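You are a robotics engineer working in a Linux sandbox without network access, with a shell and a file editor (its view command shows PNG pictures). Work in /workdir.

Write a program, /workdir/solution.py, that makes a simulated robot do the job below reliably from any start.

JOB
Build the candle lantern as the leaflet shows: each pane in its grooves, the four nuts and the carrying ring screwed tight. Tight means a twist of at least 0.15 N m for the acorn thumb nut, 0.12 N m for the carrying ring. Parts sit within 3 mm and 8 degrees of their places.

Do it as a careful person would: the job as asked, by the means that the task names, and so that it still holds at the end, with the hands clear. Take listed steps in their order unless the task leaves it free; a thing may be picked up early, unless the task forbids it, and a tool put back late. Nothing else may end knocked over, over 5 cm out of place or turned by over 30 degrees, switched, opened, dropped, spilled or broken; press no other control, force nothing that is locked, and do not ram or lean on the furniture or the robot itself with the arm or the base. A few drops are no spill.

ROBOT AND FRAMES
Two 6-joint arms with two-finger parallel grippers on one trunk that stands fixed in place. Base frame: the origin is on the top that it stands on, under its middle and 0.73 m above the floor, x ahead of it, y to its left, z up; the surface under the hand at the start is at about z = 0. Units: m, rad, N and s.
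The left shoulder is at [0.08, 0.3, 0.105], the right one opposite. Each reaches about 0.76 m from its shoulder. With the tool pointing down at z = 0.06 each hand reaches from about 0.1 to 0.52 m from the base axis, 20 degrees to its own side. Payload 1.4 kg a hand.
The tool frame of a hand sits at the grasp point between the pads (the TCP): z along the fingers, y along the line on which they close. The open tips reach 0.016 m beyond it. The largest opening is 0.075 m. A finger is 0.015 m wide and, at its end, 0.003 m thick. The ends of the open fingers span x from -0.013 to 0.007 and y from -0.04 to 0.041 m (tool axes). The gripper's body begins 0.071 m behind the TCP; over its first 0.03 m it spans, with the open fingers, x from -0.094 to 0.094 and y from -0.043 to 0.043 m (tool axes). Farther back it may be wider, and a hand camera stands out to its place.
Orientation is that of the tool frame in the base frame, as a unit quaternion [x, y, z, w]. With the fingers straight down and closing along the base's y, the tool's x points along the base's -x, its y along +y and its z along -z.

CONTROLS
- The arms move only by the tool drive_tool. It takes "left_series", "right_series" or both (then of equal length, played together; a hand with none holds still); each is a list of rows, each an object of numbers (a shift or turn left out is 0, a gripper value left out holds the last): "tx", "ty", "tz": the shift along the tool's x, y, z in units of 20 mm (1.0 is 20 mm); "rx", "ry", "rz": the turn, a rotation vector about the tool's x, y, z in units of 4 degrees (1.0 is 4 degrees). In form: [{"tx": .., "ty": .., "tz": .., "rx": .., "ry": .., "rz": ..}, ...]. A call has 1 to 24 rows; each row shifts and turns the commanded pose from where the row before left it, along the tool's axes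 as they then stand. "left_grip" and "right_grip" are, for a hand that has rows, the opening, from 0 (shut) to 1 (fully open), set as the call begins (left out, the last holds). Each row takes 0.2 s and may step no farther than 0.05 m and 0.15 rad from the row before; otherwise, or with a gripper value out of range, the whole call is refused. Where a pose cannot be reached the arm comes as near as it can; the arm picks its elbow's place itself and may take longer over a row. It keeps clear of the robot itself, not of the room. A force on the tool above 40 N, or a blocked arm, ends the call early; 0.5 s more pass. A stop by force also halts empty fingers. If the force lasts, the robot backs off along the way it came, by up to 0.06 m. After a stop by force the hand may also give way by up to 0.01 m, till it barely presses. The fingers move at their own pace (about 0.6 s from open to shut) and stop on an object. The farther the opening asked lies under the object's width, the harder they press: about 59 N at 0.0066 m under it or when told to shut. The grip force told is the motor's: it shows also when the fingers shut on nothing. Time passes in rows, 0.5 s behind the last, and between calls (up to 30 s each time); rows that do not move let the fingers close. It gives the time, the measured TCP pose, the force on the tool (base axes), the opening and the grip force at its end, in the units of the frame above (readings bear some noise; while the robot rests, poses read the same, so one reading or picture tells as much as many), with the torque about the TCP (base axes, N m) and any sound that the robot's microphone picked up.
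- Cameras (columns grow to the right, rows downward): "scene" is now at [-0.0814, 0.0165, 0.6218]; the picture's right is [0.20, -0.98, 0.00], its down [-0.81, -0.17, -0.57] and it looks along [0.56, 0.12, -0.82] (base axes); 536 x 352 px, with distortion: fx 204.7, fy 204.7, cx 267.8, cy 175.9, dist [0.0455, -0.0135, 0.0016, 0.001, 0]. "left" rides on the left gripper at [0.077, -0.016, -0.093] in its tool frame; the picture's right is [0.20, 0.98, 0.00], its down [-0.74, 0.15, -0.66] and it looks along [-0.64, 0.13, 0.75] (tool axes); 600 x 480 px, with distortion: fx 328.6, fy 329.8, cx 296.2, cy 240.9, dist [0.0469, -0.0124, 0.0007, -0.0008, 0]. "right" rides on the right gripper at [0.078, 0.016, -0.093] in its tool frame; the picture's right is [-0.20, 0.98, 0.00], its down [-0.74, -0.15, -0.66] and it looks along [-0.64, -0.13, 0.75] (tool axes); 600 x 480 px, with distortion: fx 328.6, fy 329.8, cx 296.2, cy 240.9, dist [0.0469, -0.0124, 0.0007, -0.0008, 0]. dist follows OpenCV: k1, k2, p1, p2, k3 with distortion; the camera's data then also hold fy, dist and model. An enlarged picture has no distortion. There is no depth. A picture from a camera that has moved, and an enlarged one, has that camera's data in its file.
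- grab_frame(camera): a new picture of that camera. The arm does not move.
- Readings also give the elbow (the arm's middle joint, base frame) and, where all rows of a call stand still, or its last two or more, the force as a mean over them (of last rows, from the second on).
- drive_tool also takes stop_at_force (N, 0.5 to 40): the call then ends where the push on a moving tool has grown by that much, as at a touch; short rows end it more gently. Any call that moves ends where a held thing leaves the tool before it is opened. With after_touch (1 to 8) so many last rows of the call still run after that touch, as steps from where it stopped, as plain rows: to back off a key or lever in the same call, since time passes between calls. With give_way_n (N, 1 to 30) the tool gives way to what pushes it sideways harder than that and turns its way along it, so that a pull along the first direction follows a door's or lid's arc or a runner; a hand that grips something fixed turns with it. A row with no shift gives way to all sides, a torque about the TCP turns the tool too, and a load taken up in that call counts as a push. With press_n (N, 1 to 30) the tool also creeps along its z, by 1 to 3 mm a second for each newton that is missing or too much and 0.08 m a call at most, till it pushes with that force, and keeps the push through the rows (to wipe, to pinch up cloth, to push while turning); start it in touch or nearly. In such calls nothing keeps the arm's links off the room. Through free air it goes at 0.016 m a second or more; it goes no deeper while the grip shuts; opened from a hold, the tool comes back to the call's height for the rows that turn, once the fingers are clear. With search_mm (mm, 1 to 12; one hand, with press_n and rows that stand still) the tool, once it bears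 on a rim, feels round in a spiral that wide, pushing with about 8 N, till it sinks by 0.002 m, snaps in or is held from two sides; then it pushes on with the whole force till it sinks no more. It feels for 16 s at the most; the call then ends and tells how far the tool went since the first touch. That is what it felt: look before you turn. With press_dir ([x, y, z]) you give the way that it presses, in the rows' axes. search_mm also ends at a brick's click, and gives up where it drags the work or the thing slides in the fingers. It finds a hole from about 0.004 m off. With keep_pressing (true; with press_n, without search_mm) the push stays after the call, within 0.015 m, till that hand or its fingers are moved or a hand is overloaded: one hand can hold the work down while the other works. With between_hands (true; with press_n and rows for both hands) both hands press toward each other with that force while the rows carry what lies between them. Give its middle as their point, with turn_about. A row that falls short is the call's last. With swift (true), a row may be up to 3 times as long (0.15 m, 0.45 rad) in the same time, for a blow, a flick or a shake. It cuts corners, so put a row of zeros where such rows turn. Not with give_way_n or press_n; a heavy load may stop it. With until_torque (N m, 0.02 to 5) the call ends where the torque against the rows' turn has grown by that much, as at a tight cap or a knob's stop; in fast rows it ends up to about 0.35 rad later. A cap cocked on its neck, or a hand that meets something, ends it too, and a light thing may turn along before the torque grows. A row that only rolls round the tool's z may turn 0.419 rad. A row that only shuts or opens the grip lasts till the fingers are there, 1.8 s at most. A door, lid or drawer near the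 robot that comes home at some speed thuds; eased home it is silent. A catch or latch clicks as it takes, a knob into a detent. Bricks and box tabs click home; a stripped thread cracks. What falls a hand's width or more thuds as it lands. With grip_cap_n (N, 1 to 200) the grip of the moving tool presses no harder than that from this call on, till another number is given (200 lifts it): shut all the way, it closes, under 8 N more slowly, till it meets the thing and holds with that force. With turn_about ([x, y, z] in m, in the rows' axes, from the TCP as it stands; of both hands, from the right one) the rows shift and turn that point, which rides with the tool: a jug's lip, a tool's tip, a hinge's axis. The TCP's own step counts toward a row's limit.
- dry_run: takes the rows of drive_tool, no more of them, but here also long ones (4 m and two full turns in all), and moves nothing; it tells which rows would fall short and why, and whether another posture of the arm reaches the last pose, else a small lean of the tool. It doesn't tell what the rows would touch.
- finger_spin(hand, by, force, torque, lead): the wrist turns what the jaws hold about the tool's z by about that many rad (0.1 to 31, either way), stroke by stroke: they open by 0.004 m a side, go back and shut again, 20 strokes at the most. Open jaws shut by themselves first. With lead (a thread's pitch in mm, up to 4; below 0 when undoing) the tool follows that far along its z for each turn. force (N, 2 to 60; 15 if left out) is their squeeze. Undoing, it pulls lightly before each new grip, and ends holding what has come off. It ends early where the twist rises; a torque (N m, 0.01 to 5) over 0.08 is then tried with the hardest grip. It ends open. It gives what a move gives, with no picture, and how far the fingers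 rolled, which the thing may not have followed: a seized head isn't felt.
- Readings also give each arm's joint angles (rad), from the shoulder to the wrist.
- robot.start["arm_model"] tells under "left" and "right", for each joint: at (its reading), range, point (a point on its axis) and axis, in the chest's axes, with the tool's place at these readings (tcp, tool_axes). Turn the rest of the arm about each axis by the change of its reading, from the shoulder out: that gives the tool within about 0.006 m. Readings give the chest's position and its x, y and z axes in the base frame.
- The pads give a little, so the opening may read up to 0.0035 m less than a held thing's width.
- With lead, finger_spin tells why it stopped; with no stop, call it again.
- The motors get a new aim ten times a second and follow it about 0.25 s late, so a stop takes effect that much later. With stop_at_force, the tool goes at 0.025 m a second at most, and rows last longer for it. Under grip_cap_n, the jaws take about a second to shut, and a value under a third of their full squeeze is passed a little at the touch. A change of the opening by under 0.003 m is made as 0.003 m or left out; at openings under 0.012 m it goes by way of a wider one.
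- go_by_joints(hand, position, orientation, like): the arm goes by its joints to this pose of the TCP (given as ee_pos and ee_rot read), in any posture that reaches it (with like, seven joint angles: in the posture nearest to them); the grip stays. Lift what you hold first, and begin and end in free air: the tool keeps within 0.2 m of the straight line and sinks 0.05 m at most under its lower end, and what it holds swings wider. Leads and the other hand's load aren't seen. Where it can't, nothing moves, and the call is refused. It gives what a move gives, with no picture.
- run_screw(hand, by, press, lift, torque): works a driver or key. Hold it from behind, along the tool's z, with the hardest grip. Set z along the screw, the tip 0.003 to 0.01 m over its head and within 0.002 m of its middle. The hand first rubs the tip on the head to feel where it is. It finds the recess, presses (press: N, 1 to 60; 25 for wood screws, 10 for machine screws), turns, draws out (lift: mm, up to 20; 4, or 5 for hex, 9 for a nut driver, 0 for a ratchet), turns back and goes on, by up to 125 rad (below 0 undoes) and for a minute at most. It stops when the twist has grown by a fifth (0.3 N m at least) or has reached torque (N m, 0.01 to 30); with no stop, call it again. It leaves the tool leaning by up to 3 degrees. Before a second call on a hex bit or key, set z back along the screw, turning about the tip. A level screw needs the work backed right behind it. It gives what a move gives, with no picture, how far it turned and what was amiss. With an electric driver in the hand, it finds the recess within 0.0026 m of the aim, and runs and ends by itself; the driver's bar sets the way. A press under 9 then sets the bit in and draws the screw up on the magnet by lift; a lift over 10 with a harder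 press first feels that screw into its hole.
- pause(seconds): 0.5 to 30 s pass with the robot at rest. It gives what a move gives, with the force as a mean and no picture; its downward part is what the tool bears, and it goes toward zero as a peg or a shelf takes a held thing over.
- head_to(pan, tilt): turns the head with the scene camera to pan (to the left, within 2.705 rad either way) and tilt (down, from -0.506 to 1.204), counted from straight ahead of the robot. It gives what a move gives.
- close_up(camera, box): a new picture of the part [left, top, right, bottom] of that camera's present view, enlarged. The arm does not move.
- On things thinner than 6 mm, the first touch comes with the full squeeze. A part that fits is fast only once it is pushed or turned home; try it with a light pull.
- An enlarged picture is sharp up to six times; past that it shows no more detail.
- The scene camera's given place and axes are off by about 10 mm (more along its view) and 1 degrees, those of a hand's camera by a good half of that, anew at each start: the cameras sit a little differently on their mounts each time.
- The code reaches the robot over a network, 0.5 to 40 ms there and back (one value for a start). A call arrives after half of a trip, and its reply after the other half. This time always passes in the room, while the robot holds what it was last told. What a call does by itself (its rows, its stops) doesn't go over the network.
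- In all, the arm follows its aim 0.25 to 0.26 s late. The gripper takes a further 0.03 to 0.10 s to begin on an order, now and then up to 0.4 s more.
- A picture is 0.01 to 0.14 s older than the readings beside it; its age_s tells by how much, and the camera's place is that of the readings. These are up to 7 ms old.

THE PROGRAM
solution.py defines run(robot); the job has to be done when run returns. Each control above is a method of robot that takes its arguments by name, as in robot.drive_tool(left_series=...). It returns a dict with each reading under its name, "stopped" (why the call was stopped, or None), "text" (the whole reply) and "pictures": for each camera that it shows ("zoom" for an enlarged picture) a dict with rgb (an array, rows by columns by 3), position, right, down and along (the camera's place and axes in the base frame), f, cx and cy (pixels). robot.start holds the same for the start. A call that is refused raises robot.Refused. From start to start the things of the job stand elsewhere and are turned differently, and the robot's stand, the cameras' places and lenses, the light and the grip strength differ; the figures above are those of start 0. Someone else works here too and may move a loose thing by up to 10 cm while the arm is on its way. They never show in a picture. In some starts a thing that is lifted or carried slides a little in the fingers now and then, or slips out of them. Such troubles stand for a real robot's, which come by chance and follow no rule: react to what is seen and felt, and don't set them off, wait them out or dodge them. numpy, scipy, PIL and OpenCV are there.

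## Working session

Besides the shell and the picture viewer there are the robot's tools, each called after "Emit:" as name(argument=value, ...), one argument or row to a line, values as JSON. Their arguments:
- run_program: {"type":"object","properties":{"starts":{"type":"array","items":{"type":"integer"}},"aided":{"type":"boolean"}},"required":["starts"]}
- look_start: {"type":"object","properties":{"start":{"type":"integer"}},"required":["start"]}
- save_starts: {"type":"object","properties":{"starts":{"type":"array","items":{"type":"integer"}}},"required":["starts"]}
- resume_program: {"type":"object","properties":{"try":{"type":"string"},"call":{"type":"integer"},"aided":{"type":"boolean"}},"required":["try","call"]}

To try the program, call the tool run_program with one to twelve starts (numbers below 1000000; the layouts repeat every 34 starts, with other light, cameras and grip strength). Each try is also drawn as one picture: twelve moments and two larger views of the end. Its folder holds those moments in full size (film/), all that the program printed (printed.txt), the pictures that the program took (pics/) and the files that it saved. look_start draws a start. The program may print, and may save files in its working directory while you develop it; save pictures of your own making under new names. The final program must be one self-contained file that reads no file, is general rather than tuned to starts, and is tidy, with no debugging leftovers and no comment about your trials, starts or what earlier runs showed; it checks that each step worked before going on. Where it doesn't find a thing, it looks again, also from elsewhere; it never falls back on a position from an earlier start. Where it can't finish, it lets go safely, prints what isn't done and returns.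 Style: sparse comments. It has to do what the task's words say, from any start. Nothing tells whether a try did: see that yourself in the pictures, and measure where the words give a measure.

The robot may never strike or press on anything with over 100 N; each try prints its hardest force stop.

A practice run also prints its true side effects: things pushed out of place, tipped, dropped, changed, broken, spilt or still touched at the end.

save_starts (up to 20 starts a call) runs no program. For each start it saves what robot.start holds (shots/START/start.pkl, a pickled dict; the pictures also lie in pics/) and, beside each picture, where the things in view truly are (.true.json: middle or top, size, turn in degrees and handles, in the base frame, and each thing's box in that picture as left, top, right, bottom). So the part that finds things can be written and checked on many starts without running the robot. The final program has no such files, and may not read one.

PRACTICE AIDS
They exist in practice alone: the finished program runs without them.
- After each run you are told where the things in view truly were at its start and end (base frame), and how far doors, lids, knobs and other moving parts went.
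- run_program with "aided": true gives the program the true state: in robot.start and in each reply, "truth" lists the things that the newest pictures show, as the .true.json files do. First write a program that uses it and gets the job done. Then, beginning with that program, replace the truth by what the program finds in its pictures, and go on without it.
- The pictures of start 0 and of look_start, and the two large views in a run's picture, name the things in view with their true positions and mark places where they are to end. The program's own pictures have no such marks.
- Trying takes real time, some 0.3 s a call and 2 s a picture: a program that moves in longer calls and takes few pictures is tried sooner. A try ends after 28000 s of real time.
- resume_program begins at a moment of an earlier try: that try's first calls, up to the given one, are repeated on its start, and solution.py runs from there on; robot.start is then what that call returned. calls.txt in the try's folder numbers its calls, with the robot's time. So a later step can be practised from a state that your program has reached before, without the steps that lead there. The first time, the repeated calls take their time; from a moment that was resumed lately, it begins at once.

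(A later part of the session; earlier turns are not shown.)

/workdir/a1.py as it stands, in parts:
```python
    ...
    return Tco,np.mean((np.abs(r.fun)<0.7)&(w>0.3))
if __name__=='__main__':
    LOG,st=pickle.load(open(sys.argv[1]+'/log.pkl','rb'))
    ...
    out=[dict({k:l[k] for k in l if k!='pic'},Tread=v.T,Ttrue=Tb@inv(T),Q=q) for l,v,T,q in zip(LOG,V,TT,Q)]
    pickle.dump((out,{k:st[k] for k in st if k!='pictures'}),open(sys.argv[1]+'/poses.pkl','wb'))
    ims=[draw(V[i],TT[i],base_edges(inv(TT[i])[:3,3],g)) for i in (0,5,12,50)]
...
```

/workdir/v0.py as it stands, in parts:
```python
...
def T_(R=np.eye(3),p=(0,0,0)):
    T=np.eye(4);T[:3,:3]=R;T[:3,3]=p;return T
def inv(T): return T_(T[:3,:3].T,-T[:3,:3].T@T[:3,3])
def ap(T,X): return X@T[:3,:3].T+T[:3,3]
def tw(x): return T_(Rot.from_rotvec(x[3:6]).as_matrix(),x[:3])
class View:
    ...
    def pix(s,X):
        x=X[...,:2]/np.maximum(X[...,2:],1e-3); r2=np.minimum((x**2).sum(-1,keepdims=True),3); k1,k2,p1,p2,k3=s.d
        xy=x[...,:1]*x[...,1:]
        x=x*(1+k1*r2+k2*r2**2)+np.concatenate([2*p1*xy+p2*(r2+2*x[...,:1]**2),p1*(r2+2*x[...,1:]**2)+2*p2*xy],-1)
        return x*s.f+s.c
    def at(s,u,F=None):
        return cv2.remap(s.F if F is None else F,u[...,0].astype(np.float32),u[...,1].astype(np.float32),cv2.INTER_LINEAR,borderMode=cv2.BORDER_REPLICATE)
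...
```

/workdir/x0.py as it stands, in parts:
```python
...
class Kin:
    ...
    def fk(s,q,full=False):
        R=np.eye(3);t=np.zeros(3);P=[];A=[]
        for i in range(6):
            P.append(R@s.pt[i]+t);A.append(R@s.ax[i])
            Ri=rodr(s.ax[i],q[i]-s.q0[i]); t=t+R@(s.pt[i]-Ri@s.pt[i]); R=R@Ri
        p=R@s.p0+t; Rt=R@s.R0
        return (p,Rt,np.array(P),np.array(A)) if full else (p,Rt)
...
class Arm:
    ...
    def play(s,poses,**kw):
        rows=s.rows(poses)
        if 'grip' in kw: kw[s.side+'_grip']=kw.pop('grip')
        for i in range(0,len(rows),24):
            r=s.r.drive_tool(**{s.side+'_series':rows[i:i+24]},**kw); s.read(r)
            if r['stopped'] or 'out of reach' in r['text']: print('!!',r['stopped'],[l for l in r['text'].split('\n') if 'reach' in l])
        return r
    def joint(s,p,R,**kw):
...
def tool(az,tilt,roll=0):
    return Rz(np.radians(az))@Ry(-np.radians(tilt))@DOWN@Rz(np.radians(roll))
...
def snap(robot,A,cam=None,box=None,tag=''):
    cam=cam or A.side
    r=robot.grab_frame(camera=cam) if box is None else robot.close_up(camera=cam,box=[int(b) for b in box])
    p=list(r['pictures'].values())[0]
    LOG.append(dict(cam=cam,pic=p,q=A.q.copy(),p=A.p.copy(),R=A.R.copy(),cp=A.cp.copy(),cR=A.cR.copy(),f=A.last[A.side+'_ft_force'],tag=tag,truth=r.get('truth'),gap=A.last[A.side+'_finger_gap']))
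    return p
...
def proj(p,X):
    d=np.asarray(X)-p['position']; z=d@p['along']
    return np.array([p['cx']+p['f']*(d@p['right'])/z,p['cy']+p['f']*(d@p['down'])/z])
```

View /tmp/a.png

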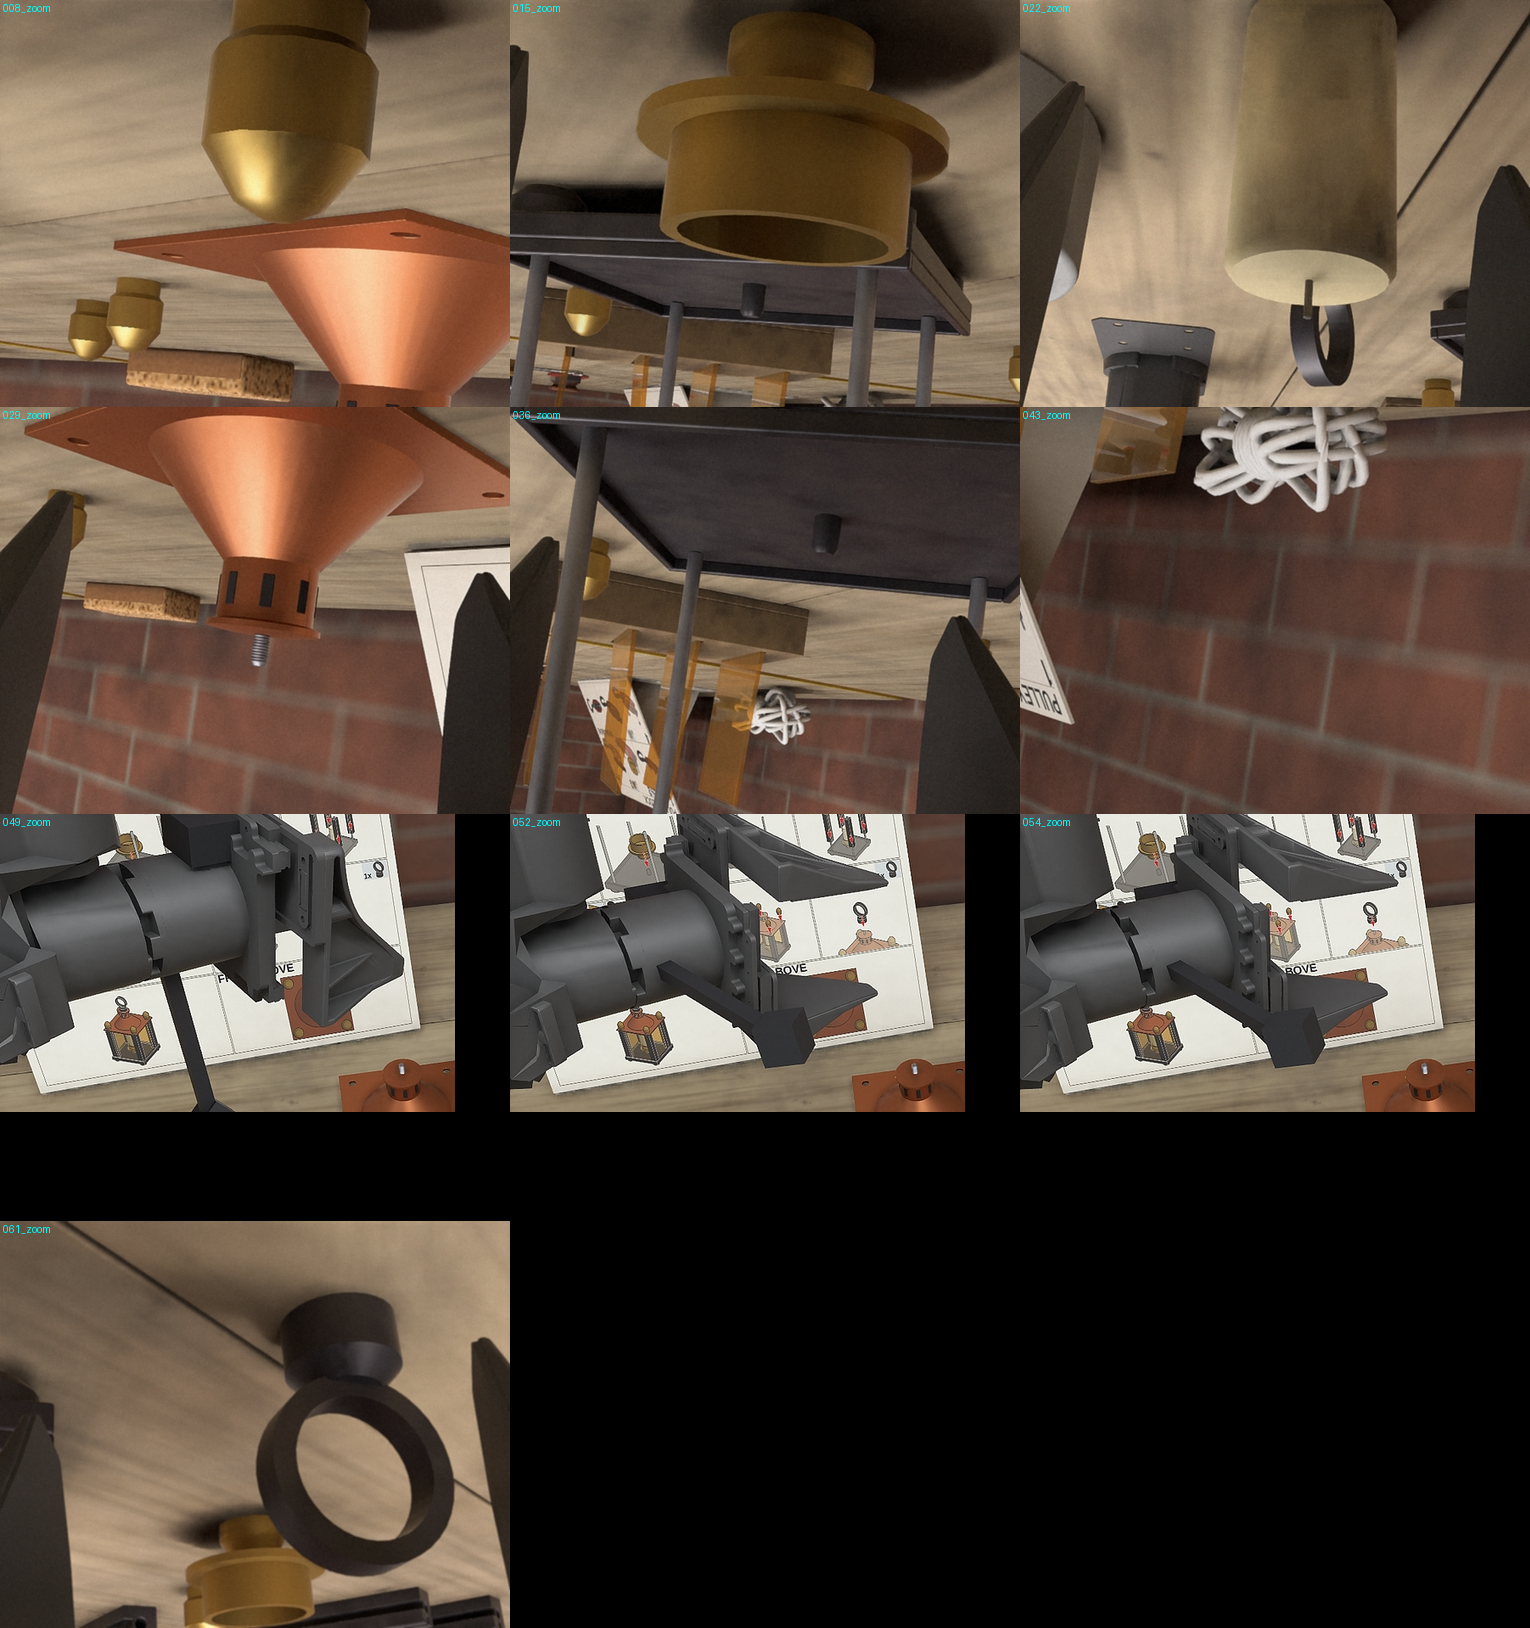

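```bash
cd /workdir; cat > a3.py <<'EOF'
from v0 import *
from PIL import Image
from scipy.optimize import least_squares
def calib(d,side):
    out,st=pickle.load(open(d+'/poses.pkl','rb'))
    K=Kin(st,side);D=[o for o in out if o['cam']==side and o['tag']=='cal' and o['Q']>0.6]
    def pred(x,q,Tread):
        p0,R0=K.fk(q);p,R=K.fk(q+x[:6]);return tw(np.r_[x[12:15],0,0,0])@T_(R,p)@inv(T_(R0,p0))@Tread@tw(x[6:12])
    def res(x):
        r=[]
        for o in D:
            e=inv(pred(x,o['q'],o['Tread']))@o['Ttrue'];lev=np.array([0,0,0.2]);r.append(np.r_[1000*(ap(e,lev)-lev),3*np.degrees(Rot.from_matrix(e[:3,:3]).as_rotvec())])
        return np.r_[np.ravel(r),x[:6]*10,x[6:9]*100,x[9:12]*50,x[12:15]*3000]
    x=least_squares(res,np.zeros(15),loss='soft_l1').x
    return (lambda q,T:pred(x,q,T)),K,x
def rect(v,T,xy,w,z0,z1,ppm):
    d=np.array(xy)-T[:2,3];d/=np.linalg.norm(d);e=np.array([d[1],-d[0],0])
    a,z=np.meshgrid(np.arange(-w,w,1/ppm),np.arange(z1,z0,-1/ppm))
    X=np.r_[xy,0]+a[...,None]*e/1000+z[...,None]*np.array([0,0,.001])
    im=v.at(v.pix(ap(inv(T),X)),v.rgb).copy();im=(255*(im/255)**0.7).astype(np.uint8);o=im.copy()
    for k in range(-w//5*5,w,5): cv2.line(o,(int((k+w)*ppm),0),(int((k+w)*ppm),2000),(0,255,255) if k%10==0 else (0,0,255),1)
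    for k in range(z0//5*5,z1,5): cv2.line(o,(0,int((z1-k)*ppm)),(2000,int((z1-k)*ppm)),(0,255,255) if k%10==0 else (0,0,255),1)
    im=(im*0.7+o*0.3).astype(np.uint8)
    for k in range(z0//10*10,z1,10): cv2.putText(im,str(k),(2,int((z1-k)*ppm)-2),0,0.4,(255,255,0),1)
    return im
if __name__=='__main__':
    LOG,st=pickle.load(open('runs/007_start6/log.pkl','rb'));P={s:calib('runs/006_start6',s)[0] for s in('left','right')}
    ims=[]
    for tag,xy,w,z0,z1,ppm in(('nutz',[.308,.108],20,-6,34,12),('socketz',[.232,.043],34,-10,45,8),('candlez',[.107,.062],30,-10,70,6),('roofz',[.476,-.038],55,-5,80,6),('basez',[.28,-.115],25,5,45,10),('ringz',[.125,-.078],30,-8,68,7)):
        l=[l for l in LOG if l['tag']==tag][0];v=View(l['pic']);T=P[l['cam']](l['q'],v.T)
        if tag=='ringz':
            r=[t for l2 in LOG for t in (l2['truth'] or []) if 'ring' in t['name']];print(r[:1]); xy=r[0]['centre'][:2] if r else xy
        im=rect(v,T,xy,w,z0,z1,ppm);print(tag,T[:3,3],im.shape);Image.fromarray(im).save(f'/tmp/r{len(ims)}.png');ims.append(im)
EOF
python3 a3.py && python3 - <<'EOF'
from PIL import Image
W=Image.new('RGB',(1580,1050))
for k,p in enumerate(((0,0),(490,0),(1040,0),(0,500),(665,500),(1160,500))): W.paste(Image.open(f'/tmp/r{k}.png'),p)
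W.save('/tmp/a.png')
EOF
```

```text
nutz [0.20750178 0.2297889  0.0570146 ] (480, 480, 3)
socketz [0.17452554 0.19405448 0.06984301] (440, 544, 3)
candlez [0.08490314 0.20345992 0.11825741] (480, 360, 3)
roofz [0.29797804 0.13883185 0.07538666] (510, 660, 3)
basez [0.17655603 0.06310603 0.08419968] (400, 500, 3)
[]
ringz [ 0.06143283 -0.20406052  0.09902952] (532, 420, 3)
```

View /tmp/a.png

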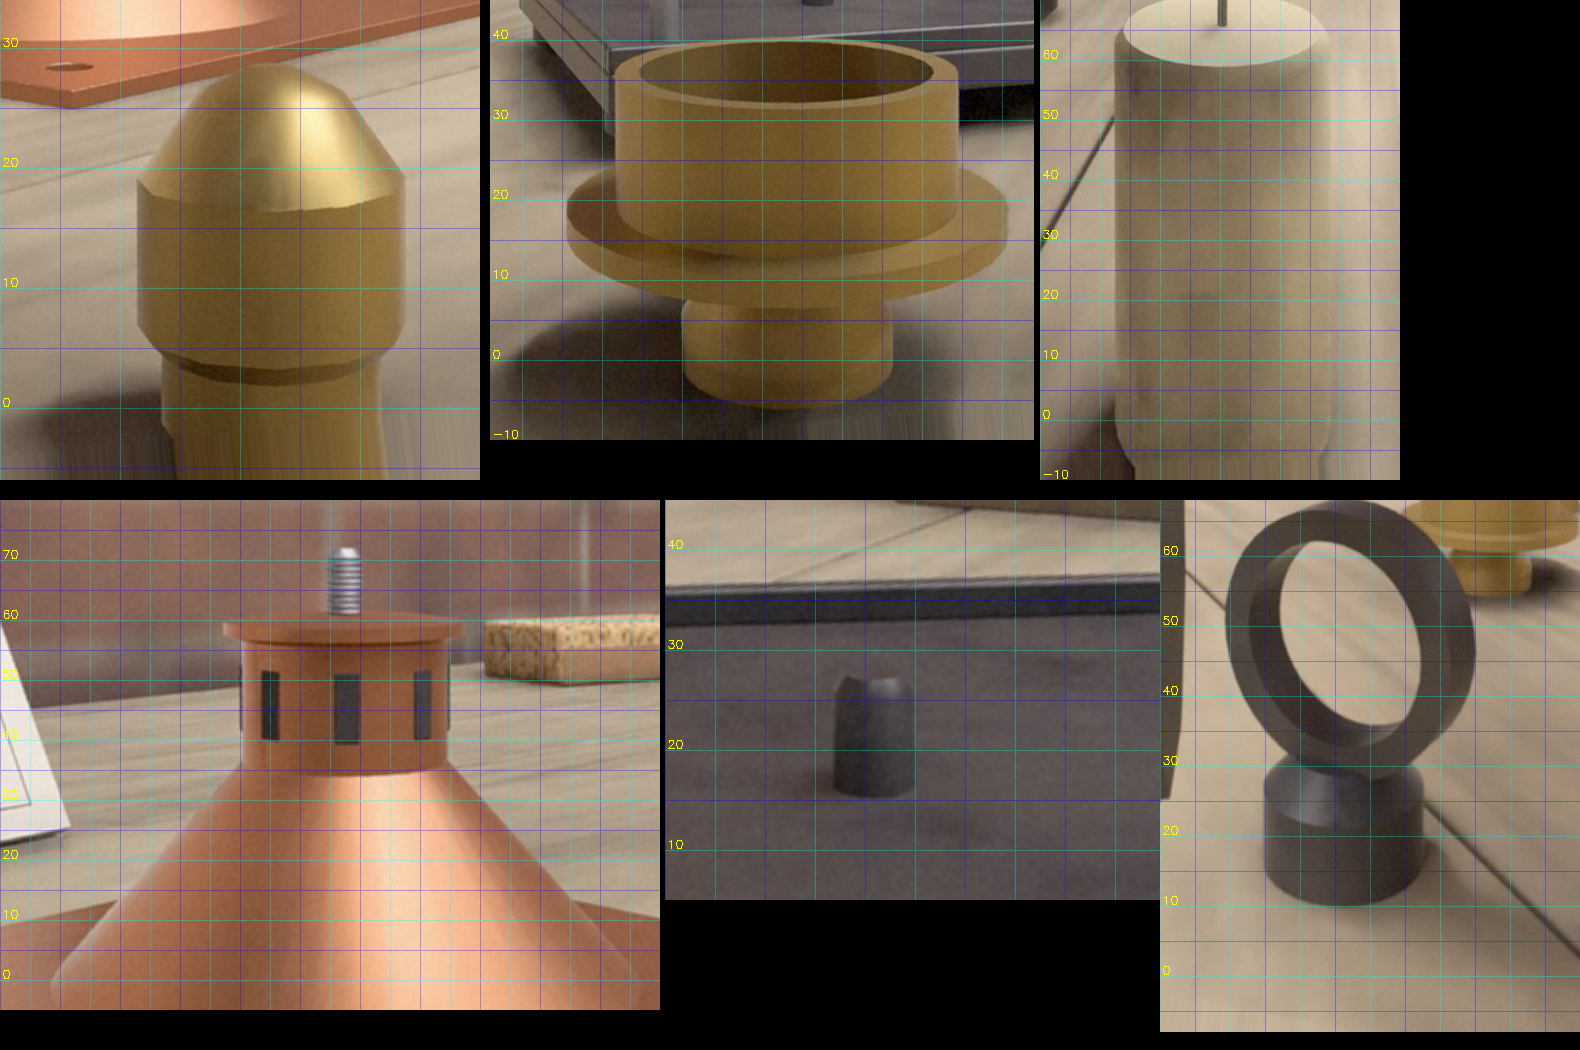

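```bash
cd /workdir
grep -ho '"name": "carrying ring"[^}]*' shots/*/pics/*.true.json | head -2
cat x0.py > solution.py; cat >> solution.py <<'EOF'
def run(robot):
    L=Arm(robot,'left'); R=Arm(robot,'right')
    for A in (R,L):
        A.joint([0.38,A.p[1],0.28],tool(0,40))
        A.joint([0.15,np.sign(A.p[1])*0.56,0.2],tool(np.sign(A.p[1])*70,15))
        for g in (1,0.66,0.33,0.1,0,1):
            A.play([(A.cp,A.cR)]*4,grip=g); snap(robot,A,tag='fing')
    if 'truth' in robot.start:
      cam=robot.start['pictures']['scene']['position']
      L.joint([0.3,0.3,0.3],tool(0,45))
      for az,tilt,roll in ((-80,88,0),(-80,88,-45),(-80,88,-110),(-80,88,45),(-75,55,0),(-50,120,-60)):
        L.joint([0.2,-0.05,0.33],tool(az,tilt,roll)); pic=snap(robot,L,'scene',tag='g'); u=proj(pic,L.p-0.08*L.R[:,2])
        snap(robot,L,'scene',box=[u[0]-105,max(0,u[1]-70),u[0]+105,max(0,u[1]-70)+140],tag='gz')
        print(L.R.T@(cam-L.p)/np.linalg.norm(cam-L.p))
    pickle.dump((LOG,{k:v for k,v in robot.start.items()}),open('log.pkl','wb'))
EOF
```

```text
"name": "carrying ring", "centre": [0.238, -0.252, 0.029], "size": [0.042, 0.026, 0.057], "yaw": -167.0, "tilt": 0, "foot_top_z": [0.0, 0.057]
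"name": "carrying ring", "centre": [0.238, -0.252, 0.029], "size": [0.042, 0.026, 0.057], "yaw": -167.0, "tilt": 0, "foot_top_z": [0.0, 0.057]
```

Emit:
run_program(
  starts=[6],
  aided=true,
)

```text
start 6: the program ran to its end; ended at 51 s after 47 calls; force stops 0; side effects: none; picture: runs/008_start6/film.png
truly, at the start (base frame, m): lantern base middle [0.28, -0.115, 0.079], turned 129.0 degrees; candle socket middle [0.232, 0.043, 0.018], turned 79.0 degrees; wax candle middle [0.107, 0.062, 0.032], turned -61.0 degrees; grooved corner post middle [0.413, 0.135, 0.01], turned -69.0 degrees; amber pane middle [0.258, -0.397, 0.067], turned -82.0 degrees; grooved corner post middle [0.296, 0.203, 0.01], turned -98.0 degrees; amber pane middle [0.305, -0.39, 0.067], turned -82.0 degrees; grooved corner post middle [0.276, 0.27, 0.01], turned -91.0 degrees; amber pane middle [0.341, -0.384, 0.067], turned -82.0 degrees; grooved corner post middle [0.356, 0.331, 0.01], turned -80.0 degrees; amber pane middle [0.383, -0.378, 0.067], turned -82.0 degrees; lantern roof middle [0.476, -0.038, 0.037], turned -89.0 degrees; acorn thumb nut middle [0.25, -0.278, 0.015], turned -25.0 degrees; acorn thumb nut middle [0.472, -0.185, 0.015], turned 23.0 degrees; acorn thumb nut middle [0.308, 0.108, 0.015], turned -170.0 degrees; acorn thumb nut middle [0.515, -0.291, 0.015], turned 21.0 degrees
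truly, at the end (base frame, m): lantern base middle [0.28, -0.115, 0.079], turned 129.0 degrees; candle socket middle [0.232, 0.043, 0.018], turned 79.0 degrees; wax candle middle [0.107, 0.062, 0.032], turned -61.0 degrees; amber pane middle [0.258, -0.397, 0.067], turned -82.0 degrees; grooved corner post middle [0.296, 0.203, 0.01], turned -98.0 degrees; amber pane middle [0.305, -0.39, 0.067], turned -82.0 degrees; amber pane middle [0.341, -0.384, 0.067], turned -82.0 degrees; grooved corner post middle [0.356, 0.331, 0.01], turned -80.0 degrees; amber pane middle [0.383, -0.378, 0.067], turned -82.0 degrees; lantern roof middle [0.476, -0.038, 0.037], turned -89.0 degrees; acorn thumb nut middle [0.25, -0.278, 0.015], turned -25.0 degrees; acorn thumb nut middle [0.472, -0.185, 0.015], turned 23.0 degrees; acorn thumb nut middle [0.515, -0.291, 0.015], turned 21.0 degrees; carrying ring middle [0.133, -0.064, 0.029], turned -57.0 degrees; pane rack middle [0.323, -0.387, 0.015], turned -82.0 degrees
[-0.70582931 -0.66775005 -0.23646322]
[-0.03390155 -0.97174582 -0.23358243]
[ 0.86440934 -0.44444827 -0.2350792 ]
[-0.97285248  0.03355334 -0.22898084]
[-0.44177162 -0.63900243 -0.62969336]
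[-0.03467    -0.99571617 -0.08571639]
```

```bash
cd /workdir; cat > a4.py <<'EOF'
from a3 import *
LOG,st=pickle.load(open('runs/008_start6/log.pkl','rb'))
print([t for l in LOG for t in l['truth'] if 'rack' in t['name']][:1])
P,K,x=calib('runs/006_start6','left')
out,_=pickle.load(open('runs/006_start6/poses.pkl','rb'));sc=[o for o in out if o['cam']=='scene'][0]
G=[l for l in LOG if l['tag']=='gz'];ims=[]
for k,ax in((5,0),(1,0),(3,1),(2,1)):
    l=G[k];v=View(l['pic']);p,R=K.fk(l['q']+x[:6]);H=T_(R,p+x[12:15]);ppm=3.2
    a,z=np.meshgrid(np.arange(-110,110,1/ppm),np.arange(-190,25,1/ppm))
    X=np.zeros(a.shape+(3,));X[...,ax]=a/1000;X[...,2]=z/1000
    if ax==1: X[...,0]=-0.03
    else: X[...,1]=-0.03
    im=v.at(v.pix(ap(inv(sc['Ttrue'])@H,X)),v.rgb).copy();im=(255*(im/255)**0.6).astype(np.uint8);o=im.copy()
    for j in range(-100,110,20): cv2.line(o,(int((j+110)*ppm),0),(int((j+110)*ppm),2000),(0,255,255),1);cv2.putText(im,str(j),(int((j+110)*ppm),12),0,0.4,(255,0,0),1)
    for j in range(-180,25,20): cv2.line(o,(0,int((j+190)*ppm)),(2000,int((j+190)*ppm)),(0,255,255),1);cv2.putText(im,str(j),(0,int((j+190)*ppm)),0,0.4,(255,0,0),1)
    ims.append((im*0.75+o*0.25).astype(np.uint8))
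Image.fromarray(np.hstack([ims[0],ims[2]])).save('/tmp/a.png')
EOF
python3 a4.py
```

```text
[{'name': 'pane rack', 'centre': [0.323, -0.387, 0.015], 'size': [0.12, 0.17, 0.03], 'yaw': -82.0, 'tilt': 0, 'foot_top_z': [0.0, 0.03]}]
```

View /tmp/a.png

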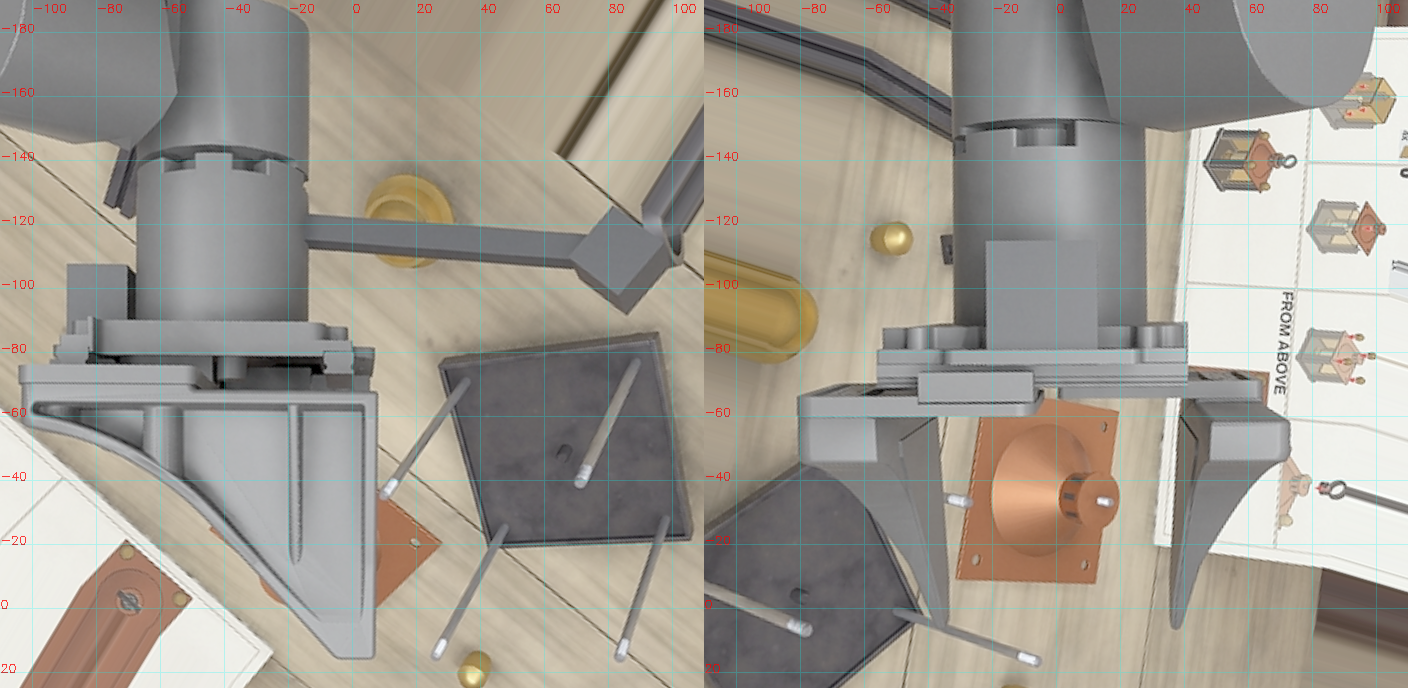

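```bash
cd /workdir
cat > k2.py <<'EOF'
import numpy as np
def rot(ax,a):
    a=np.asarray(a,float);c,s=np.cos(a),np.sin(a);R=np.zeros(a.shape+(3,3));i,j=(ax+1)%3,(ax+2)%3
    R[...,ax,ax]=1;R[...,i,i]=c;R[...,j,j]=c;R[...,i,j]=-s;R[...,j,i]=s;return R
def tool(az,t): return rot(2,az)@rot(1,np.pi-np.asarray(t))
def lim(sg): return np.array([[-3.019,2.583] if sg>0 else [-2.583,3.019],[-1.536,2.059],[.035,3.054],[-1.536,1.536],[-1.536,1.536],[-2.059,2.059]])
def ik(sg,p,R):
    W=p-R@np.array([.044,0,.166])-[.06,.3*sg,.105]
    q1=np.arctan2(W[...,1],W[...,0]);M=rot(2,-q1)@R
    ph=np.arctan2(M[...,0,2],M[...,2,2]);ph=np.where(ph<-1,ph+2*np.pi,ph);q5=-np.arcsin(np.clip(M[...,1,2],-1,1));q6=np.arctan2(M[...,1,0],M[...,1,1])
    u=np.hypot(W[...,0],W[...,1])-.02-.074*np.sin(ph);h=W[...,2]-.074*np.cos(ph)
    a,b,b0=.264,np.hypot(.06,.245),np.arctan2(.06,.245)
    c=(u*u+h*h-a*a-b*b)/(2*a*b);e=np.arccos(np.clip(c,-1,1));q2=np.arctan2(u,h)-np.arctan2(b*np.sin(e),a+b*np.cos(e));q3=e+b0
    q=np.stack([q1,q2,q3,ph-q2-q3,q5,q6],-1);L=lim(sg)
    m=np.minimum(np.minimum(q-L[:,0],L[:,1]-q).min(-1),np.where(c<1,e-.3,-1))
    return q,m
EOF
python3 - <<'EOF'
from kin import *
import k2,json
np.set_printoptions(precision=4,suppress=True,linewidth=200)
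for side in('left','right'):
    A=[]
    for s in range(20):
        st=pickle.load(open(f'shots/{s}/start.pkl','rb'));K=Kin(st,side);p,R,P,ax=K.fk(np.array([0,0,0,0,np.pi/2,0]),True);A.append(np.r_[P.ravel(),p,ax.ravel()])
    A=np.mean(A,0);print(A[:21].reshape(-1,3).tolist().__repr__()[:0],A[:21].reshape(-1,3).T,A[21:].reshape(-1,3).sum(1))
    print(k2.ik(1 if side=='left' else -1,K.p0,K.R0),K.q0)
def things(s):
    T={}
    for c in('scene','left','right'):
        for t in json.load(open(f'shots/{s}/pics/000_{c}.true.json'))['things']: T[(t['name'],tuple(t['centre']))]=t
    D={}
    for (n,c),t in T.items(): D.setdefault(n.split()[-1],[]).append(t)
    return D
Ts=np.radians(np.arange(-70,71,5))
def ok(sg,xy,az,zs):
    return np.min([k2.ik(sg,np.r_[xy,z],k2.tool(az+0*Ts,Ts))[1] for z in zs],0)>0.03
def rng(m): 
    t=np.degrees(Ts[m]).round().astype(int)
    return ','.join('%d..%d'%(x.min(),x.max()) for x in (t[t<0],t[t>=0]) if len(x)) or '-'
for s in range(20):
    D=things(s);b=D['base'][0]
    pk=[rng(ok(-1,t['centre'][:2],np.radians(t['yaw']),(.118,.155))|ok(-1,t['centre'][:2],np.radians(t['yaw']+180),(.118,.155))) for t in (D['pane'][0],D['pane'][-1])]
    pl=[]
    for sg in (-1,1):
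      for k in range(4):
        a=np.radians(b['yaw']+90*k);xy=np.array(b['centre'][:2])+.052*np.array([np.cos(a),np.sin(a)])
        pl.append(rng(ok(sg,xy,a+np.pi/2,(.13,.265))|ok(sg,xy,a-np.pi/2,(.13,.265))))
    print(s,'pick',pk,'placeR',pl[:4],'L',pl[4:])
EOF
```

```text
 [[ 0.06    0.08    0.08    0.02   -0.0195  0.02    0.064 ]
 [ 0.3     0.3     0.3     0.3     0.3     0.3     0.3   ]
 [ 0.0641  0.105   0.3691  0.614   0.6881  0.7233  0.8543]] [-1.  1.  1.  1. -1. -1.]
(array([-0.0046,  0.434 ,  1.2693,  1.4441,  0.0041, -0.0063]), np.float64(0.09189128987299622)) [0.0047 0.4348 1.2673 1.4455 1.5666 0.0063]
 [[ 0.06    0.08    0.08    0.02   -0.0195  0.02    0.064 ]
 [-0.3    -0.3    -0.3    -0.3    -0.3    -0.3    -0.3   ]
 [ 0.0641  0.105   0.3691  0.6141  0.6881  0.7234  0.8544]] [1. 1. 1. 1. 1. 1.]
(array([ 0.0044,  0.4342,  1.271 ,  1.4313, -0.0029,  0.0055]), np.float64(0.10466561776085448)) [0.0044 0.4346 1.2695 1.4324 1.5678 0.0056]
0 pick ['-5..-5,0..70', '-70..-25,0..70'] placeR ['-70..-60', '35..70', '-70..-40,50..70', '45..70'] L ['-70..-55,40..70', '30..70', '-70..-45,50..70', '-70..-30,35..70']
1 pick ['-30..-5,0..25', '-'] placeR ['40..70', '45..70', '-55..-40,55..70', '35..70'] L ['-70..-40,50..70', '40..70', '-60..-35,35..70', '30..70']
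2 pick ['-20..-5,0..15', '-30..-5,0..20'] placeR ['35..70', '45..70', '50..70', '35..70'] L ['-70..-40,50..70', '35..70', '-70..-30,35..70', '30..70']
3 pick ['-70..-5,0..60', '-45..-45'] placeR ['30..70', '-', '25..70', '-'] L ['-', '35..70', '-', '45..70']
4 pick ['-', '-50..-5,0..45'] placeR ['-65..-40,35..70', '-60..-30,35..70', '-70..-35,40..70', '30..70'] L ['65..70', '60..70', '45..70', '40..70']
5 pick ['-70..-5,0..70', '-70..-5,10..70'] placeR ['-', '30..70', '-', '25..70'] L ['40..70', '-', '35..70', '-']
6 pick ['-70..-5,0..70', '-70..-5,0..70'] placeR ['25..70', '-', '25..70', '-'] L ['-', '45..70', '-', '40..70']
7 pick ['-60..-40,0..70', '-70..-5,15..70'] placeR ['-70..-65,35..70', '-', '-70..-40,40..70', '-'] L ['40..70', '-65..-65', '55..70', '-50..-40,50..70']
8 pick ['-70..-5,0..60', '-70..-5,0..70'] placeR ['-', '30..70', '-', '25..70'] L ['45..70', '-60..-45,60..70', '35..70', '40..70']
9 pick ['-70..-5,0..70', '-70..-5,0..70'] placeR ['-70..-35,35..70', '35..70', '-70..-40,50..70', '30..70'] L ['60..70', '55..70', '40..70', '40..70']
10 pick ['5..70', '-65..-10,20..70'] placeR ['35..70', '-70..-60', '25..70', '-70..-45,50..70'] L ['40..70', '35..70', '30..70', '-55..-35,45..70']
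11 pick ['0..65', '-70..-5,0..70'] placeR ['-', '30..70', '-', '25..70'] L ['70..70', '65..70', '55..70', '-']
12 pick ['-50..-5,0..50', '-70..-5,0..65'] placeR ['30..70', '-70..-45,55..70', '35..70', '-70..-35,40..70'] L ['-70..-70', '40..70', '-70..-45,60..70', '35..70']
13 pick ['-70..-5,0..65', '-65..-10,25..60'] placeR ['-70..-40,40..70', '30..70', '-70..-40,50..70', '35..70'] L ['40..70', '-70..-65', '55..70', '-60..-40,55..70']
14 pick ['-70..-5,0..65', '-70..-5,0..70'] placeR ['25..70', '-', '30..70', '-'] L ['25..70', '-', '30..70', '-']
15 pick ['-20..-5,0..25', '-45..-5,0..35'] placeR ['35..70', '45..70', '45..70', '35..70'] L ['-', '25..70', '-', '25..70']
16 pick ['-65..-5,0..55', '-50..-25'] placeR ['-55..-35,35..70', '-70..-45,50..70', '30..70', '-70..-45,40..70'] L ['30..70', '-', '25..70', '-']
17 pick ['-70..-5,0..70', '-70..-40,60..70'] placeR ['-', '30..70', '-', '25..70'] L ['-', '30..70', '-', '30..70']
18 pick ['-60..-5,0..50', '-50..-15'] placeR ['40..70', '-', '40..70', '-'] L ['-', '25..70', '-', '25..70']
19 pick ['-70..-5,0..70', '-70..-5,0..70'] placeR ['-70..-40,50..70', '30..70', '-70..-35,35..70', '35..70'] L ['40..70', '35..70', '60..70', '55..70']
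```

```bash
cd /workdir
cat x0.py > solution.py; cat >> solution.py <<'EOF'
import sys; sys.path.insert(0,'/workdir')
def run(robot):
    import a3
    _,K,x=a3.calib('/workdir/runs/006_start6','right')
    R=Arm(robot,'right')
    def rd(p,Rt):
        q,e=K.ik(np.array(p)-x[12:15],Rt,R.q,it=100); assert e<1e-4; return K.fk(q-x[:6])
    def base(): return [(t['centre'],t['yaw'],t['tilt']) for t in robot.grab_frame(camera='scene')['truth'] if 'base' in t['name']]
    c=np.array([0.28,-0.115,0]);a=np.radians(129+135)
    def at(a,z,back=0,sh=0):
        Rt=tool(np.degrees(a)+180-30,35);return rd(c+0.0738*np.array([np.cos(a),np.sin(a),0])+[sh*0,sh,z]-back*Rt[:,2],Rt)
    R.joint([0.3,-0.3,0.25],tool(20,35),grip=0.4)
    R.joint(*at(a,0.05,0.12)); R.play([at(a,0.05,b) for b in np.linspace(0.12,0,10)])
    R.play([(R.cp,R.cR)]*5,grip=0); print(R.last['right_finger_gap'],base(),R.last['right_ft_force'],R.last['right_ft_torque'])
    for k in range(4):
        R.play([at(a-np.radians(12*k+j*2+2),0.05) for j in range(6)]); print(base(),R.last['right_ft_force'],R.last['right_ft_torque'],(R.p-R.cp).round(4))
    a-=np.radians(48)
    for k in range(3):
        R.play([at(a,0.05,0,-0.005*(4*k+j+1)) for j in range(4)]); print(base(),R.last['right_ft_force'],R.last['right_ft_torque'],(R.p-R.cp).round(4))
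    R.play([(R.cp,R.cR)]*3,grip=0.4); R.play([at(a,0.05,b,-0.06) for b in np.linspace(0,0.06,6)]); print(base())
EOF
```

```text
(no output)
```

Emit:
run_program(
  starts=[6],
  aided=true,
)

```text
start 6: the program ran to its end; ended at 24 s after 22 calls; force stops 0; side effects: none; picture: runs/009_start6/film.png
truly, at the start (base frame, m): lantern base middle [0.28, -0.115, 0.079], turned 129.0 degrees; candle socket middle [0.232, 0.043, 0.018], turned 79.0 degrees; wax candle middle [0.107, 0.062, 0.032], turned -61.0 degrees; grooved corner post middle [0.413, 0.135, 0.01], turned -69.0 degrees; amber pane middle [0.258, -0.397, 0.067], turned -82.0 degrees; grooved corner post middle [0.296, 0.203, 0.01], turned -98.0 degrees; amber pane middle [0.305, -0.39, 0.067], turned -82.0 degrees; grooved corner post middle [0.276, 0.27, 0.01], turned -91.0 degrees; amber pane middle [0.341, -0.384, 0.067], turned -82.0 degrees; grooved corner post middle [0.356, 0.331, 0.01], turned -80.0 degrees; amber pane middle [0.383, -0.378, 0.067], turned -82.0 degrees; lantern roof middle [0.476, -0.038, 0.037], turned -89.0 degrees; acorn thumb nut middle [0.25, -0.278, 0.015], turned -25.0 degrees; acorn thumb nut middle [0.472, -0.185, 0.015], turned 23.0 degrees; acorn thumb nut middle [0.308, 0.108, 0.015], turned -170.0 degrees; acorn thumb nut middle [0.515, -0.291, 0.015], turned 21.0 degrees
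truly, at the end (base frame, m): lantern base middle [0.265, -0.121, 0.079], turned 125.0 degrees; candle socket middle [0.232, 0.043, 0.018], turned 79.0 degrees; wax candle middle [0.107, 0.062, 0.032], turned -61.0 degrees; grooved corner post middle [0.413, 0.135, 0.01], turned -69.0 degrees; amber pane middle [0.258, -0.397, 0.067], turned -82.0 degrees; grooved corner post middle [0.296, 0.203, 0.01], turned -98.0 degrees; amber pane middle [0.305, -0.39, 0.067], turned -82.0 degrees; grooved corner post middle [0.276, 0.27, 0.01], turned -91.0 degrees; amber pane middle [0.341, -0.384, 0.067], turned -82.0 degrees; grooved corner post middle [0.356, 0.331, 0.01], turned -80.0 degrees; amber pane middle [0.383, -0.378, 0.067], turned -82.0 degrees; lantern roof middle [0.476, -0.038, 0.037], turned -89.0 degrees; acorn thumb nut middle [0.25, -0.278, 0.015], turned -25.0 degrees; acorn thumb nut middle [0.472, -0.185, 0.015], turned 23.0 degrees; acorn thumb nut middle [0.308, 0.108, 0.015], turned -170.0 degrees; acorn thumb nut middle [0.515, -0.291, 0.015], turned 21.0 degrees
0.0057 [([0.296, -0.096, 0.079], 134.0, 0)] [-1.0, -3.6, 12.6] [0.54, 0.51, 0.16]
[([0.293, -0.096, 0.079], 132.0, 0)] [5.3, -4.6, 10.6] [0.74, 0.64, 0.02] [0.0238 0.0127 0.0187]
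[([0.288, -0.094, 0.079], 128.0, 0)] [5.8, -2.5, 9.2] [0.39, 0.33, 0.0] [0.0253 0.0102 0.0188]
[([0.283, -0.092, 0.079], 123.0, 0)] [4.4, -2.4, 12.1] [0.1, 0.35, 0.09] [0.0264 0.0067 0.018 ]
[([0.28, -0.09, 0.079], 120.0, 0)] [3.7, 1.2, 13.9] [-0.48, 0.3, -0.05] [0.0288 0.0012 0.0174]
[([0.277, -0.092, 0.081], 121.0, 2)] [5.1, 6.6, 7.2] [-0.86, -0.26, -0.04] [0.0277 0.0152 0.0197]
[([0.272, -0.105, 0.084], 123.0, 5)] [1.2, 7.0, 7.2] [-0.63, -0.1, -0.06] [0.0237 0.0214 0.0194]
[([0.268, -0.123, 0.085], 123.0, 6)] [-4.1, 6.2, 14.6] [-0.74, 0.21, -0.09] [0.0214 0.0218 0.0186]
[([0.265, -0.121, 0.079], 125.0, 0)]
```

```bash
cd /workdir; sed -i 's/,0\.05,/,0.105,/g; s/,0\.05)/,0.105)/g' solution.py; grep -n "0.105" solution.py | cut -c1-150
```

```text
93:    R.joint(*at(a,0.105,0.12)); R.play([at(a,0.105,b) for b in np.linspace(0.12,0,10)])
96:        R.play([at(a-np.radians(12*k+j*2+2),0.105) for j in range(6)]); print(base(),R.last['right_ft_force'],R.last['right_ft_torque'],(R.p-R.cp).
99:        R.play([at(a,0.105,0,-0.005*(4*k+j+1)) for j in range(4)]); print(base(),R.last['right_ft_force'],R.last['right_ft_torque'],(R.p-R.cp).roun
100:    R.play([(R.cp,R.cR)]*3,grip=0.4); R.play([at(a,0.105,b,-0.06) for b in np.linspace(0,0.06,6)]); print(base())
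```

Emit:
run_program(
  starts=[6],
  aided=true,
)

```text
start 6: the program ran to its end; ended at 25 s after 22 calls; force stops 0; side effects: none; picture: runs/010_start6/film.png
truly, at the start (base frame, m): lantern base middle [0.28, -0.115, 0.079], turned 129.0 degrees; candle socket middle [0.232, 0.043, 0.018], turned 79.0 degrees; wax candle middle [0.107, 0.062, 0.032], turned -61.0 degrees; grooved corner post middle [0.413, 0.135, 0.01], turned -69.0 degrees; amber pane middle [0.258, -0.397, 0.067], turned -82.0 degrees; grooved corner post middle [0.296, 0.203, 0.01], turned -98.0 degrees; amber pane middle [0.305, -0.39, 0.067], turned -82.0 degrees; grooved corner post middle [0.276, 0.27, 0.01], turned -91.0 degrees; amber pane middle [0.341, -0.384, 0.067], turned -82.0 degrees; grooved corner post middle [0.356, 0.331, 0.01], turned -80.0 degrees; amber pane middle [0.383, -0.378, 0.067], turned -82.0 degrees; lantern roof middle [0.476, -0.038, 0.037], turned -89.0 degrees; acorn thumb nut middle [0.25, -0.278, 0.015], turned -25.0 degrees; acorn thumb nut middle [0.472, -0.185, 0.015], turned 23.0 degrees; acorn thumb nut middle [0.308, 0.108, 0.015], turned -170.0 degrees; acorn thumb nut middle [0.515, -0.291, 0.015], turned 21.0 degrees
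truly, at the end (base frame, m): lantern base middle [0.241, -0.14, 0.079], turned 122.0 degrees; candle socket middle [0.232, 0.043, 0.018], turned 79.0 degrees; wax candle middle [0.107, 0.062, 0.032], turned -61.0 degrees; grooved corner post middle [0.413, 0.135, 0.01], turned -69.0 degrees; amber pane middle [0.258, -0.397, 0.067], turned -82.0 degrees; grooved corner post middle [0.296, 0.203, 0.01], turned -98.0 degrees; amber pane middle [0.305, -0.39, 0.067], turned -82.0 degrees; grooved corner post middle [0.276, 0.27, 0.01], turned -91.0 degrees; amber pane middle [0.341, -0.384, 0.067], turned -82.0 degrees; grooved corner post middle [0.356, 0.331, 0.01], turned -80.0 degrees; amber pane middle [0.383, -0.378, 0.067], turned -82.0 degrees; lantern roof middle [0.476, -0.038, 0.037], turned -89.0 degrees; acorn thumb nut middle [0.25, -0.278, 0.015], turned -25.0 degrees; acorn thumb nut middle [0.472, -0.185, 0.015], turned 23.0 degrees; acorn thumb nut middle [0.308, 0.108, 0.015], turned -170.0 degrees; acorn thumb nut middle [0.515, -0.291, 0.015], turned 21.0 degrees
0.0052 [([0.28, -0.115, 0.079], 128.0, 0)] [-0.9, -0.7, -0.8] [-0.05, -0.17, 0.04]
[([0.275, -0.115, 0.079], 124.0, 0)] [3.7, -3.8, 0.6] [0.26, 0.28, 0.12] [ 0.0037 -0.0009  0.0018]
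[([0.268, -0.112, 0.079], 119.0, 0)] [4.5, -3.8, 3.8] [0.42, 0.29, 0.13] [ 0.0044 -0.0024  0.0024]
[([0.263, -0.109, 0.079], 114.0, 0)] [0.6, -6.2, 5.4] [0.41, 0.1, 0.09] [ 0.0047 -0.0052  0.0023]
[([0.259, -0.103, 0.079], 109.0, 0)] [0.4, -7.5, 4.8] [0.6, 0.1, 0.08] [ 0.0058 -0.0082  0.0017]
[([0.257, -0.106, 0.079], 110.0, 0)] [0.3, 5.8, 1.1] [-0.37, -0.13, -0.16] [0.0051 0.0062 0.0027]
[([0.248, -0.122, 0.079], 116.0, 0)] [0.2, 5.6, 0.4] [-0.44, -0.18, -0.05] [0.0028 0.0057 0.0027]
[([0.241, -0.14, 0.079], 122.0, 0)] [3.1, 1.6, -0.3] [-0.26, -0.04, 0.08] [0.0033 0.0048 0.0027]
[([0.241, -0.14, 0.079], 122.0, 0)]
```

```bash
cd /workdir
sed -i 's/for k in range(4):/for k in range(0):/; s/a-=np.radians(48)/pass/; s/for k in range(3):/for k in range(0):/' solution.py; sed -i '$d' solution.py; cat >> solution.py <<'EOF'
    p0=R.cp.copy()
    R.play([(p0+np.array([0.13,0.0,0])*t,R.cR) for t in np.linspace(0,1,24)]); print(base())
    R.play([(R.cp,R.cR)]*3,grip=0.4); R.play([(R.cp+[0,0,z],R.cR) for z in np.linspace(0,0.1,6)]); print(base())
EOF
```

```text
(no output)
```

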